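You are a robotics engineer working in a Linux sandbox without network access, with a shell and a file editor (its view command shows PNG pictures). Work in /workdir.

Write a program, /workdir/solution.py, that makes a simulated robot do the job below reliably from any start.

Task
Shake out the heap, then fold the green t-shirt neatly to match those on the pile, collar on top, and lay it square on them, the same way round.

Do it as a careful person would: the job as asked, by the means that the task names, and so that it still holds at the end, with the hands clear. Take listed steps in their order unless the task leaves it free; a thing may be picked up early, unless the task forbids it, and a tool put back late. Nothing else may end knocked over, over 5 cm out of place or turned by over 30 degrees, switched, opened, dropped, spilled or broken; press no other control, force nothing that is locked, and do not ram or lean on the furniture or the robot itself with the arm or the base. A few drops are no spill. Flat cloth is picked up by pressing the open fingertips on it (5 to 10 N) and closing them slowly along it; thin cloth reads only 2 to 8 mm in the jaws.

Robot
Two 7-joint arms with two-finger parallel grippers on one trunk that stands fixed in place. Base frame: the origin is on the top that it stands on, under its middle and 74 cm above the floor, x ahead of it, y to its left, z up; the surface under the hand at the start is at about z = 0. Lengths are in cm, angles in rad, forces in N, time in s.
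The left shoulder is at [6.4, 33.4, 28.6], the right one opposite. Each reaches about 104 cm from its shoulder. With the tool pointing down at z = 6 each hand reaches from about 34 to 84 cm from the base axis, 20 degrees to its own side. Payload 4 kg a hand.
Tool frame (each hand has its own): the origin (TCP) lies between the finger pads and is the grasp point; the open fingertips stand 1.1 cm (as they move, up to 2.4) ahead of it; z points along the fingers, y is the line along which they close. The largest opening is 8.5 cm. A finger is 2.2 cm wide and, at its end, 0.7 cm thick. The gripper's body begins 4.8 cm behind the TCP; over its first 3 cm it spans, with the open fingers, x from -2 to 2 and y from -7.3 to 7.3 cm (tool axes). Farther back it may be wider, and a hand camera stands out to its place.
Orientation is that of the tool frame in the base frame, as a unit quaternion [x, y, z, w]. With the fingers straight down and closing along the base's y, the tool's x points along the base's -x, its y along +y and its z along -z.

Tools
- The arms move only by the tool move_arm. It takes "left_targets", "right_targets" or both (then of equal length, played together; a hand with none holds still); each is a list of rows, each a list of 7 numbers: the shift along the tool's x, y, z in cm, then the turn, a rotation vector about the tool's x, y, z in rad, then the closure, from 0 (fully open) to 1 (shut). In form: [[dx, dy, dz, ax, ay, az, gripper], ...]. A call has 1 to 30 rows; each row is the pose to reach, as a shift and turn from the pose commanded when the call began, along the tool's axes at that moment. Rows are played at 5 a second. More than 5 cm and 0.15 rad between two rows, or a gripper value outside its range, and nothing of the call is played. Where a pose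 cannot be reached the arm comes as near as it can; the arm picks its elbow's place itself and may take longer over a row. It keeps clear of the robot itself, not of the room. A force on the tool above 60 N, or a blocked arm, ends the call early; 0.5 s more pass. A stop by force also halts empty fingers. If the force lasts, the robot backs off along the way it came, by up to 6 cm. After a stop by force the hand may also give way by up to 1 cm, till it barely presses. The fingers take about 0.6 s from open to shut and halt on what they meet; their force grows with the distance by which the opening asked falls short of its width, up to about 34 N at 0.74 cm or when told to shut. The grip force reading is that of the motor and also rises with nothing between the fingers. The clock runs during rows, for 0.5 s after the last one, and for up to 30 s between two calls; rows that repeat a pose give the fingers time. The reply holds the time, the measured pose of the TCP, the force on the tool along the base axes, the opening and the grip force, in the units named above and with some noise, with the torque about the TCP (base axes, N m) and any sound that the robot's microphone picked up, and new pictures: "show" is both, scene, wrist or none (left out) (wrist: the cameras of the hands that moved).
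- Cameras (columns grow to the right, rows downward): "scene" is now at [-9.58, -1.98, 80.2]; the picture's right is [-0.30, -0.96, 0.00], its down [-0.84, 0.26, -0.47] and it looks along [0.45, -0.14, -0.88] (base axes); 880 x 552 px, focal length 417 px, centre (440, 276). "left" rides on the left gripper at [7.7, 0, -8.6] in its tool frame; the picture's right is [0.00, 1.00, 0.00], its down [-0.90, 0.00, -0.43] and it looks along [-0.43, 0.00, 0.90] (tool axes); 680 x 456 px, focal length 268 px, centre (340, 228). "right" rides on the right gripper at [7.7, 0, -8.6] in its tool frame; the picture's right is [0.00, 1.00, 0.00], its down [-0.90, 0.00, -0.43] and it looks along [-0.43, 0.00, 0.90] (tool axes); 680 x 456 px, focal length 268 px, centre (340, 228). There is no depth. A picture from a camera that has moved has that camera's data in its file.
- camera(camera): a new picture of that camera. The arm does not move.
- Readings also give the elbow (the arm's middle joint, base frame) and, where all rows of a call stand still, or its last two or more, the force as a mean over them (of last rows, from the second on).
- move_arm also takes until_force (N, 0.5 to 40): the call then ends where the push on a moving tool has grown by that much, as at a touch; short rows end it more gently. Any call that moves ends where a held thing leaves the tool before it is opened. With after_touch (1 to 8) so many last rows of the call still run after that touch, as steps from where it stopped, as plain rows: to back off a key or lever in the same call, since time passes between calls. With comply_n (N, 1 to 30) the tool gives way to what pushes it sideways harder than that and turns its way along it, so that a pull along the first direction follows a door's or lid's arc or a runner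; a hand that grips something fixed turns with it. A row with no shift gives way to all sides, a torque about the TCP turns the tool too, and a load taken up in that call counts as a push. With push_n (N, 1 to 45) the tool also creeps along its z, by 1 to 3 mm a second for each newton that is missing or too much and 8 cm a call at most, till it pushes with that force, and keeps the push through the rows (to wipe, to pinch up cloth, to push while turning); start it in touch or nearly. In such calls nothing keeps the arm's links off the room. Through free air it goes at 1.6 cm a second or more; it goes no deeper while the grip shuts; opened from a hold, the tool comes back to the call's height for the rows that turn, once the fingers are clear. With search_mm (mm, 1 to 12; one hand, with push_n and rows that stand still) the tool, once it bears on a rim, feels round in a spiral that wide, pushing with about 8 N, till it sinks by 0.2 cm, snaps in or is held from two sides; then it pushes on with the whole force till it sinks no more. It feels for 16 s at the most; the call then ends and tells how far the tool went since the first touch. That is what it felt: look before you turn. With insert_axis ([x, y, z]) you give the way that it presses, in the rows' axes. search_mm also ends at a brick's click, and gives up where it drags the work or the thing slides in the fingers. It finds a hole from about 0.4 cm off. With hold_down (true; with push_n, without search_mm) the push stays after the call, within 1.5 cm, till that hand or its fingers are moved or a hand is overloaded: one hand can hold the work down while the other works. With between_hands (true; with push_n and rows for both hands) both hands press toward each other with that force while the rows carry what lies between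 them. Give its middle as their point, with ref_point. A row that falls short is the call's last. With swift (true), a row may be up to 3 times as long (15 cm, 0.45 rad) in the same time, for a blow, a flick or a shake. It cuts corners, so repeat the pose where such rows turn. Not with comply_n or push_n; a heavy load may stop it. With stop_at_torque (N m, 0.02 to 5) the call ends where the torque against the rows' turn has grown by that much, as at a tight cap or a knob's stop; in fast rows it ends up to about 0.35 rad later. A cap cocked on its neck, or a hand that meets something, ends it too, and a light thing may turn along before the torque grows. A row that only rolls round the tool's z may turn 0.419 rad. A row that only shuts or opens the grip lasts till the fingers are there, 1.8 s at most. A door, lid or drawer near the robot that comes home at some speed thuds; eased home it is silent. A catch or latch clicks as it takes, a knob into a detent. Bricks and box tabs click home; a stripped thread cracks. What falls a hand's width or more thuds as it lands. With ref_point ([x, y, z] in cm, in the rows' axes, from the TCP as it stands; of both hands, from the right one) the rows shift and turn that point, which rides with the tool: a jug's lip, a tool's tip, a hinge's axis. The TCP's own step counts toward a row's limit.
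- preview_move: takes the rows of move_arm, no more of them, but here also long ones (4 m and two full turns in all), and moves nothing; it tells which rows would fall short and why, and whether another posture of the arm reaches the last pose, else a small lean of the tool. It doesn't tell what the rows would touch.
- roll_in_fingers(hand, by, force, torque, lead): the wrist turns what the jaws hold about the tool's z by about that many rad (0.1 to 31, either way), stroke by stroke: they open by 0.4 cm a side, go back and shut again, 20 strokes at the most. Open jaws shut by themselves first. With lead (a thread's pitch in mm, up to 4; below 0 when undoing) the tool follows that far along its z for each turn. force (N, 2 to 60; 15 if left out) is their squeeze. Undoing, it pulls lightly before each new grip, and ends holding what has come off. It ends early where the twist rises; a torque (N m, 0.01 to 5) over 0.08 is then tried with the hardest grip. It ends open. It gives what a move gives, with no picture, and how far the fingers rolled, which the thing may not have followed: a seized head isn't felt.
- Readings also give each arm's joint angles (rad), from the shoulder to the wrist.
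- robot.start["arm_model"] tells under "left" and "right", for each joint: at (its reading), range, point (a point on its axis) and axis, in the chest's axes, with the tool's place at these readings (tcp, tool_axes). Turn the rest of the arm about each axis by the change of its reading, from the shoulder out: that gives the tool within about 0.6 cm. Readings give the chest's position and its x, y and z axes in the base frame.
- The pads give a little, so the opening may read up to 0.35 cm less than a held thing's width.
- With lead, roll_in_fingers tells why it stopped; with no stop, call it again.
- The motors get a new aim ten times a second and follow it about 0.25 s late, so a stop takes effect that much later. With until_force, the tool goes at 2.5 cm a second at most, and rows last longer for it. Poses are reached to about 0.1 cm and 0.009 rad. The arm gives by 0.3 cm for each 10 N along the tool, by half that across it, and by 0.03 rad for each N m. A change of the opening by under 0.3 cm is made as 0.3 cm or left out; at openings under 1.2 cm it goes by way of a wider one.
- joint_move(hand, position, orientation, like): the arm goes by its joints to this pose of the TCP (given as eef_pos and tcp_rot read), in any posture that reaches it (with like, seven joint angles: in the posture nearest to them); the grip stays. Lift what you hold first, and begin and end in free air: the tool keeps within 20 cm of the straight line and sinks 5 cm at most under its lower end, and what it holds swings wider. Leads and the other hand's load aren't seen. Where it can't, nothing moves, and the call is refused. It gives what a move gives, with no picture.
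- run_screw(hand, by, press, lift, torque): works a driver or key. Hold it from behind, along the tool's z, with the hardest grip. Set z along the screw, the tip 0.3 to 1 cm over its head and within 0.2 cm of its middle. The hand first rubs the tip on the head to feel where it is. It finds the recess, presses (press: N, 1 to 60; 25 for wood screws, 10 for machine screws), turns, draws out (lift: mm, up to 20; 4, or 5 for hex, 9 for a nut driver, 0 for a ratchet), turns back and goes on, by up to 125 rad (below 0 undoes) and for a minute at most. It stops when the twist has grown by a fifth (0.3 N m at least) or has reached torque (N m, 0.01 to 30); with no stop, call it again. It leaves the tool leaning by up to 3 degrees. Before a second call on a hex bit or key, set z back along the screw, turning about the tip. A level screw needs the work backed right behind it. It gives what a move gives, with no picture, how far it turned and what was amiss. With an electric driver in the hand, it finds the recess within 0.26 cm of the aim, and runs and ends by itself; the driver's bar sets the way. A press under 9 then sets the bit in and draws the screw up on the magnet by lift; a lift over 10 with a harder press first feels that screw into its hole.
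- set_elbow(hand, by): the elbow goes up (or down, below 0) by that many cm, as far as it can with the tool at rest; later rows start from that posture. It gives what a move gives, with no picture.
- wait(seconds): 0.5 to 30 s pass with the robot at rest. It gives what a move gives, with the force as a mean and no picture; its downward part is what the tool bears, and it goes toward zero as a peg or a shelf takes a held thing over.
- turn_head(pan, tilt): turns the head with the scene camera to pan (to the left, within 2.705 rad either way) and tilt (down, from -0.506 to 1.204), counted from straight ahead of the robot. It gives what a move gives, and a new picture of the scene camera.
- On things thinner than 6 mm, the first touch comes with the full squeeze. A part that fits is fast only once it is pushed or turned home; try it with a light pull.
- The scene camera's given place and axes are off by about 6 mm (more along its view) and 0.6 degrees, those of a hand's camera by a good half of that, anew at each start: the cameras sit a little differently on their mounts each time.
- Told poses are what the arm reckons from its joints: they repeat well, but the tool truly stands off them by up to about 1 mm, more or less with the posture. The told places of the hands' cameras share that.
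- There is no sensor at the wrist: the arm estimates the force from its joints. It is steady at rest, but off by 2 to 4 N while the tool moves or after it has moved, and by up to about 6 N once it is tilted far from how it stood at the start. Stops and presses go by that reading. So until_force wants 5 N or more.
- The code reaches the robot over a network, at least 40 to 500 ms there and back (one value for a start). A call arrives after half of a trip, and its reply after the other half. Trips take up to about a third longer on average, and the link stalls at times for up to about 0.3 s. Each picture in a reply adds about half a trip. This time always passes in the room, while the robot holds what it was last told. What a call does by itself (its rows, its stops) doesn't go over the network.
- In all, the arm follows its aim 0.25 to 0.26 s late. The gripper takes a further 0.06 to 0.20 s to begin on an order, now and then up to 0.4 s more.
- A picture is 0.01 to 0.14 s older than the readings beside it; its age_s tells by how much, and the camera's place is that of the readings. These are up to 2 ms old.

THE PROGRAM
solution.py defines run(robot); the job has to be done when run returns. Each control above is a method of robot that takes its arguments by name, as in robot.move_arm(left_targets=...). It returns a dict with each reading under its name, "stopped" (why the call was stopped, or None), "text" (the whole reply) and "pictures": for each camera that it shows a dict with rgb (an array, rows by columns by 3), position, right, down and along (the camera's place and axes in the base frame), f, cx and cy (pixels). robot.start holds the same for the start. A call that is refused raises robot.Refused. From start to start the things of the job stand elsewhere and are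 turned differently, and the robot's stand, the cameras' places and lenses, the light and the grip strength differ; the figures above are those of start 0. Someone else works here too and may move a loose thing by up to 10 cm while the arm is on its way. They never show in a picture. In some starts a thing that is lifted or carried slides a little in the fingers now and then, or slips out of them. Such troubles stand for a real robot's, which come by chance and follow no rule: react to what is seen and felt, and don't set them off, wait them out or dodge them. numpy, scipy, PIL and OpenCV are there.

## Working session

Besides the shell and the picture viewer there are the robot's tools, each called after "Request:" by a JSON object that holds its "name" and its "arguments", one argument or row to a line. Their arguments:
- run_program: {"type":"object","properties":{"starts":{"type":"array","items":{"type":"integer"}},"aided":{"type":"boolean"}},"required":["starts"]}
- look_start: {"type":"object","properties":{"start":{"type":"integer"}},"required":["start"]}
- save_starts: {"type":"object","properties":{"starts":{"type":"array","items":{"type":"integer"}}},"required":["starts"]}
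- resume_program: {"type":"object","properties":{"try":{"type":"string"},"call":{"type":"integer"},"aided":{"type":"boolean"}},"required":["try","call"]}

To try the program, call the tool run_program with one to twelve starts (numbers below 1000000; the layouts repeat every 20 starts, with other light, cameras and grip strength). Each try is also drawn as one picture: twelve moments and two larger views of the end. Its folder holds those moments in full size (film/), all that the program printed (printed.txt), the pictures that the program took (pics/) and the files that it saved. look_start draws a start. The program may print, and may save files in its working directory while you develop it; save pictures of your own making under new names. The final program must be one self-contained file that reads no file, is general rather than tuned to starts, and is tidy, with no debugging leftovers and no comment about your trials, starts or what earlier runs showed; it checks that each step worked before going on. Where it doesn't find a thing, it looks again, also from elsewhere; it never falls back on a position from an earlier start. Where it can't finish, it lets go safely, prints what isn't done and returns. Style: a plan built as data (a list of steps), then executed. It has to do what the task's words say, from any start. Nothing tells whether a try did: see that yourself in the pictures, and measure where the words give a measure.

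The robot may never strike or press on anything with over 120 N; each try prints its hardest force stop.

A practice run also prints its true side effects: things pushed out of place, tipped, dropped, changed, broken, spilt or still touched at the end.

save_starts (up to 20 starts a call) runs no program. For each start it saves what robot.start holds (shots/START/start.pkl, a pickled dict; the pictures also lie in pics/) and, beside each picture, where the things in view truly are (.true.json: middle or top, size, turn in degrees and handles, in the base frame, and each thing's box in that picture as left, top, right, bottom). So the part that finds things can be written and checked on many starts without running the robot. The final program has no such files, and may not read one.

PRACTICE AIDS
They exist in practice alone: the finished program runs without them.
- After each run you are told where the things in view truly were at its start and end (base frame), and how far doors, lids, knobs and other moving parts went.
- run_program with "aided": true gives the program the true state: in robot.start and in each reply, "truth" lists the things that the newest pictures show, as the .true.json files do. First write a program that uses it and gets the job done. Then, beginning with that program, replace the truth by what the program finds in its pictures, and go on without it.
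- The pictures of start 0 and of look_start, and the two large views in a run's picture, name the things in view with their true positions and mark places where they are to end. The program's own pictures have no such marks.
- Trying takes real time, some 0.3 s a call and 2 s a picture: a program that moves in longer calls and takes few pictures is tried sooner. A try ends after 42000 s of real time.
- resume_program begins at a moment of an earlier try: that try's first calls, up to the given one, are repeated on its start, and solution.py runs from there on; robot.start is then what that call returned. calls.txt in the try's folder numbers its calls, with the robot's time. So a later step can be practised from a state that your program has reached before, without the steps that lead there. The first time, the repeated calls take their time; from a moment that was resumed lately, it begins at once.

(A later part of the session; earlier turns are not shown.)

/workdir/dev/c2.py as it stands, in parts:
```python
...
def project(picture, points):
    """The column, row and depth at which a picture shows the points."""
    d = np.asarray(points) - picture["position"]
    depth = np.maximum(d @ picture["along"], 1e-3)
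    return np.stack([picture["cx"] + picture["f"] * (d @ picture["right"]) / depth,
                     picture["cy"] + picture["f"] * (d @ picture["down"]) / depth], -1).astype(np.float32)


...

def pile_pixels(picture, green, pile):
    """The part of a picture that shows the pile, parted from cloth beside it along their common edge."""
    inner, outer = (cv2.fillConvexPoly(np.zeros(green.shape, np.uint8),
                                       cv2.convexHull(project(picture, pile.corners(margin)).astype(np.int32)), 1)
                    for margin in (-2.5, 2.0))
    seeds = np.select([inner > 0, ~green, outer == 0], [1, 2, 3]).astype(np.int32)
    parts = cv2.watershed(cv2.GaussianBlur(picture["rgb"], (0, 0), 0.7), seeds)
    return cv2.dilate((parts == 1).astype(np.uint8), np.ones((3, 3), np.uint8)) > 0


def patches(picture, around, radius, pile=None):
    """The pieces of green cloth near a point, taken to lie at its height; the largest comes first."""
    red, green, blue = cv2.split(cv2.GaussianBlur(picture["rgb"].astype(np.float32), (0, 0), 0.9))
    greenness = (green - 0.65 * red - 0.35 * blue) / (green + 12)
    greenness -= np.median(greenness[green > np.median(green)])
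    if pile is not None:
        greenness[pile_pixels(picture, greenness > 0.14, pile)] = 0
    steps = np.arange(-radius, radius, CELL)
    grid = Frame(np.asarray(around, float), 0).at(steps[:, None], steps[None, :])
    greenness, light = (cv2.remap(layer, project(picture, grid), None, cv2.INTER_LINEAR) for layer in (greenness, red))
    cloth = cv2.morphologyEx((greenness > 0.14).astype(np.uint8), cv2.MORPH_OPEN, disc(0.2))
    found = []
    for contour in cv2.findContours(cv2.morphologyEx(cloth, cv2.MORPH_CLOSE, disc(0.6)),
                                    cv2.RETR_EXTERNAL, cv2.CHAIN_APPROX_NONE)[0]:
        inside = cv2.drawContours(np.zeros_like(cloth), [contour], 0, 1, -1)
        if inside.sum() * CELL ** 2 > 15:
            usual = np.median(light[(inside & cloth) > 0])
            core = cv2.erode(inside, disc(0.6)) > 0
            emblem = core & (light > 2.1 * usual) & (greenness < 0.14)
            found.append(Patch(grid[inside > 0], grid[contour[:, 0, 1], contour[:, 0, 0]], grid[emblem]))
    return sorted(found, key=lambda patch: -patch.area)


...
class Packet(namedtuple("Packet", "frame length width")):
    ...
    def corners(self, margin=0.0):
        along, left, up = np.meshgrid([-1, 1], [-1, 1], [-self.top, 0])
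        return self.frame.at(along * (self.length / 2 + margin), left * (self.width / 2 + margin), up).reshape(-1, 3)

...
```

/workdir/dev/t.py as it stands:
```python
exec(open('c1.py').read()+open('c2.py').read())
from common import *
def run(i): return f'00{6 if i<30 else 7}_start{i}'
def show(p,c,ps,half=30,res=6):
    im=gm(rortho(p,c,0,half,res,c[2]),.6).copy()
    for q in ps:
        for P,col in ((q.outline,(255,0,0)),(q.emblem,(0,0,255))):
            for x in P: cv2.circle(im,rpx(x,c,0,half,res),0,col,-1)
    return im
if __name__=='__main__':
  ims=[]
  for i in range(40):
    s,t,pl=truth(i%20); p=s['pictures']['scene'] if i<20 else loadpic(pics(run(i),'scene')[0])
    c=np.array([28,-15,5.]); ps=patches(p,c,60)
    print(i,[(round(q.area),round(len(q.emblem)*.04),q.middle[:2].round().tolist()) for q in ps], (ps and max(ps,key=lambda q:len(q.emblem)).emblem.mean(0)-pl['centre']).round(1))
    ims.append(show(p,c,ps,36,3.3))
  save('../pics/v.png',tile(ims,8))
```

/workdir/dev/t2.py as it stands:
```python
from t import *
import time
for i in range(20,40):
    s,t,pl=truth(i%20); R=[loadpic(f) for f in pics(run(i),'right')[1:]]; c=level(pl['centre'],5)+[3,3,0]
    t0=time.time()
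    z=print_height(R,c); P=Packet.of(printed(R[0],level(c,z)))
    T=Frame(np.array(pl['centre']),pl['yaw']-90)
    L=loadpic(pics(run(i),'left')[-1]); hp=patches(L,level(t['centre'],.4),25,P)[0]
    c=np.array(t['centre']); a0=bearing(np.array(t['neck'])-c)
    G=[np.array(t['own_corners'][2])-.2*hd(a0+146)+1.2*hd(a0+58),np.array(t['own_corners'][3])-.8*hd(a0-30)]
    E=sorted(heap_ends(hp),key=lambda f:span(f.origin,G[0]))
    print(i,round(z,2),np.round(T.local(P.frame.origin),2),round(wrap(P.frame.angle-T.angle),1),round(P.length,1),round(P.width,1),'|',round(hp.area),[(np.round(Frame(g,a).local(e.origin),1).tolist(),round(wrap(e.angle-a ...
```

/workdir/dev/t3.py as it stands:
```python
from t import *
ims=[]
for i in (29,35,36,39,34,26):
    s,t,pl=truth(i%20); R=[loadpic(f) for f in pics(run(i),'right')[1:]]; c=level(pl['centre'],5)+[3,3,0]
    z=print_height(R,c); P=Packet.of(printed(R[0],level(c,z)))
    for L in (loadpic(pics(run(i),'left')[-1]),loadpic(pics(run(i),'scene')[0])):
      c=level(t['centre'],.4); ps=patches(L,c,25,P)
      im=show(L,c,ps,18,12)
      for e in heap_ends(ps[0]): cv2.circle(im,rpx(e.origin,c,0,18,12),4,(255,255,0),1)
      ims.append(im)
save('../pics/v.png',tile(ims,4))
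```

View /workdir/pics/v.png

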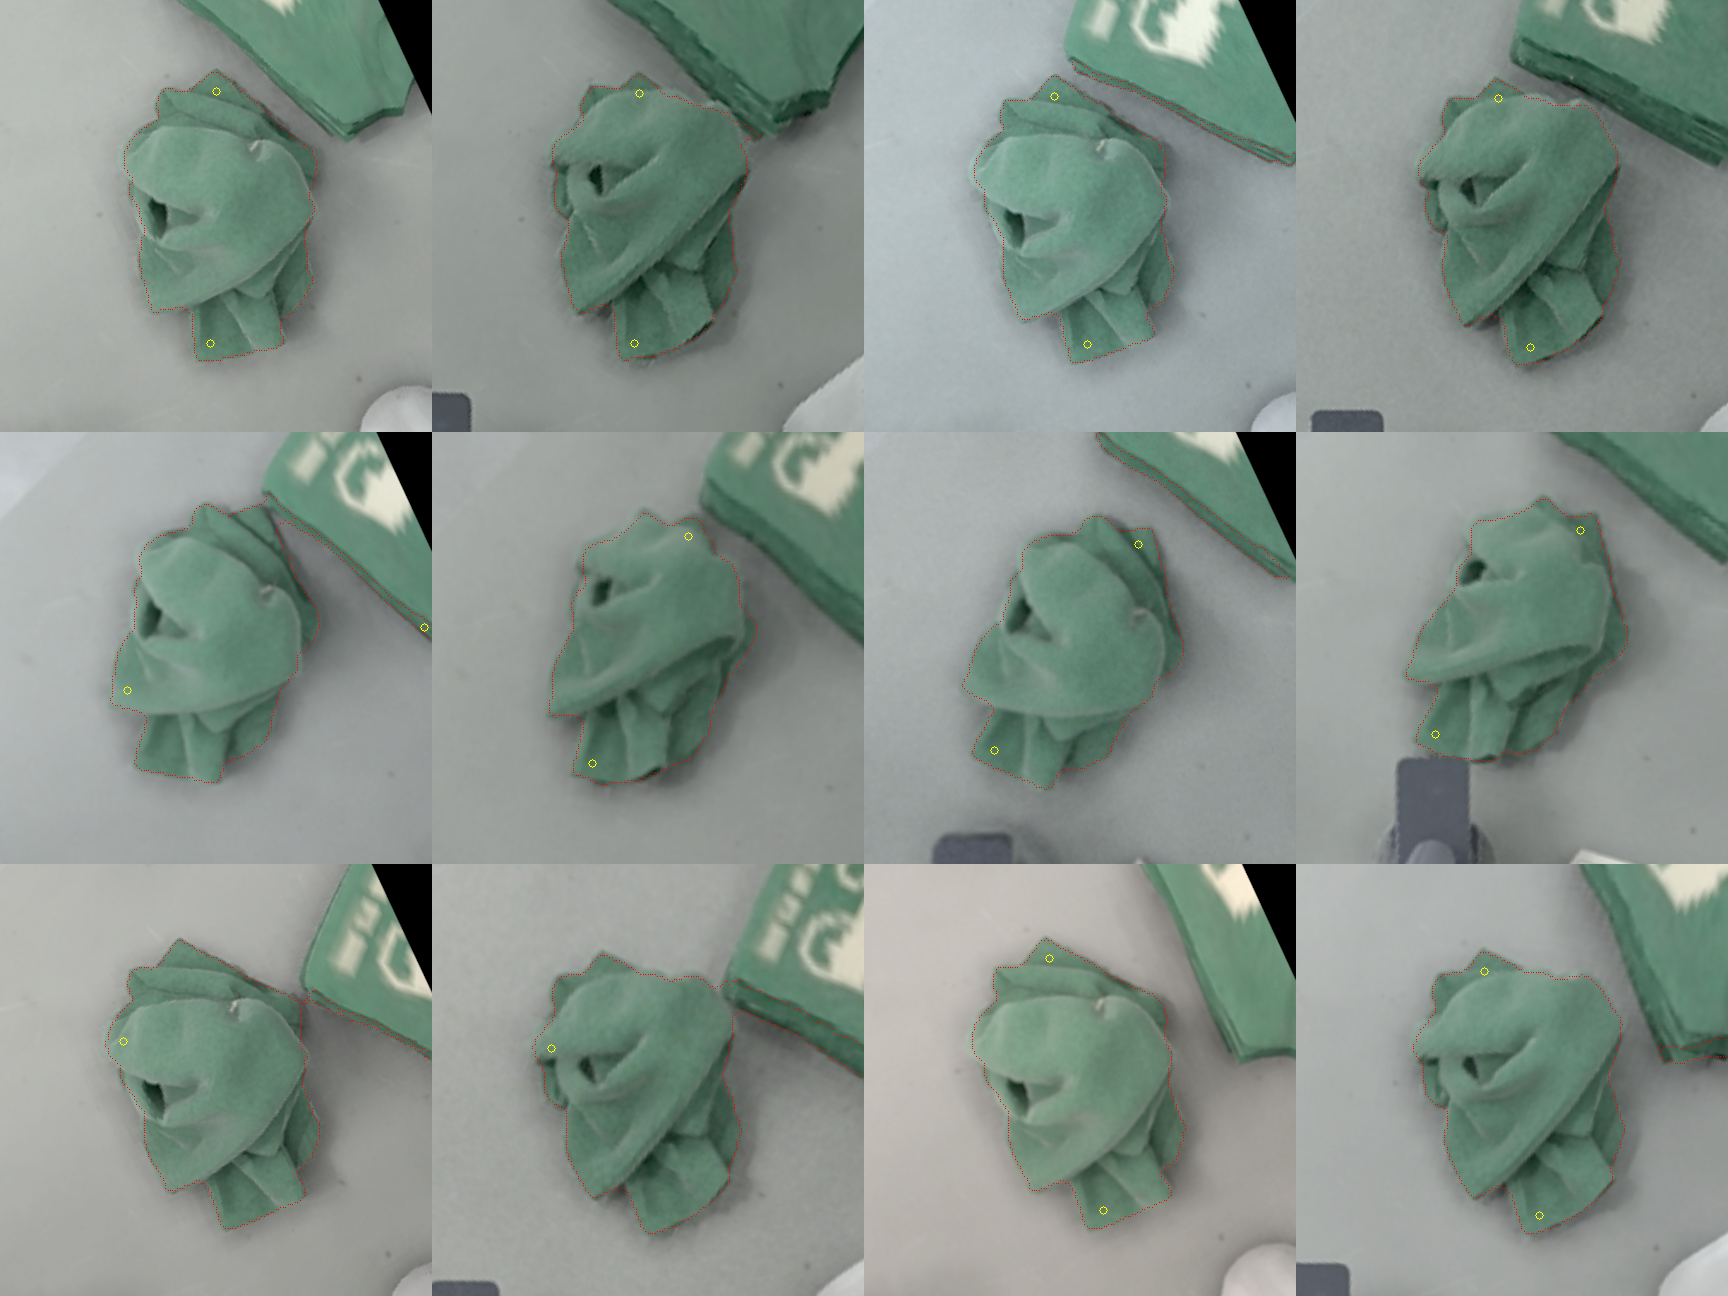

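```bash
cd /workdir/dev; python3 - <<'E'
s=open('c2.py').read()
a=s.index("def pile_pixels("); b=s.index("def patches(")
s=s[:a]+'''def pile_pixels(picture, green, pile):
    """The part of a picture that shows the pile; green at its rim goes to the pile or to other cloth, whichever is nearer."""
    inner, outer = (cv2.fillConvexPoly(np.zeros(green.shape, np.uint8),
                                       cv2.convexHull(project(picture, pile.corners(margin)).astype(np.int32)), 1)
                    for margin in (-1.5, 1.5))
    green = green.astype(np.uint8)
    other = cv2.morphologyEx(green & (1 - outer), cv2.MORPH_OPEN, np.ones((7, 7), np.uint8))
    seeds = np.select([inner > 0, green == 0, other > 0], [1, 2, 3]).astype(np.int32)
    parts = cv2.watershed(np.dstack([255 * (green | inner)] * 3), seeds)
    return cv2.dilate((parts == 1).astype(np.uint8), np.ones((3, 3), np.uint8)) > 0


'''+s[b:]
open('c2.py','w').write(s)
E
python3 t2.py | cut -d'|' -f2 | paste -sd' ' ; python3 t3.py
```

```text
 272 [([-0.2, -0.7], -13), ([-0.2, 0.0], -9)] 0.09  271 [([-0.0, -1.4], -12), ([-0.2, 0.7], -8)] 0.08  277 [([-0.1, -1.7], -12), ([0.1, 1.1], -8)] 0.09  277 [([-0.5, -0.5], -11), ([0.3, -0.1], -7)] 0.08  282 [([-0.4, -0.8], -12), ([0.6, 0.4], -7)] 0.09  275 [([0.0, -0.5], -11), ([-0.1, 0.0], -9)] 0.08  290 [([0.2, -0.3], -11), ([0.3, -0.2], -9)] 0.08  283 [([-0.2, -0.9], -13), ([0.4, 0.0], -9)] 0.09  278 [([0.9, -0.8], -12), ([-0.9, 0.2], -8)] 0.08  281 [([-0.3, -0.2], -13), ([0.2, -0.7], -9)] 0.08  287 [([-0.0, -0.4], -11), ([0.4, -0.1], -8)] 0.08  278 [([-0.4, -0.2], -11), ([0.3, -0.2], -9)] 0.08  275 [([0.1, -1.0], -12), ([-0.2, 0.4], -9)] 0.08  279 [([0.2, -1.0], -12), ([-0.2, 0.4], -9)] 0.08  287 [([0.1, -0.4], -11), ([0.1, -0.1], -8)] 0.08  274 [([-0.2, -0.5], -11),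 ([0.0, 0.3], -8)] 0.08  277 [([-0.7, -1.0], -12), ([0.7, 0.2], -9)] 0.08  289 [([-0.3, -0.9], -12), ([0.7, 0.2], -8)] 0.07  280 [([-0.4, -0.5], -12), ([0.5, 0.0], -8)] 0.08  276 [([0.1, -0.7], -11), ([-0.1, 0.4], -8)] 0.08
```

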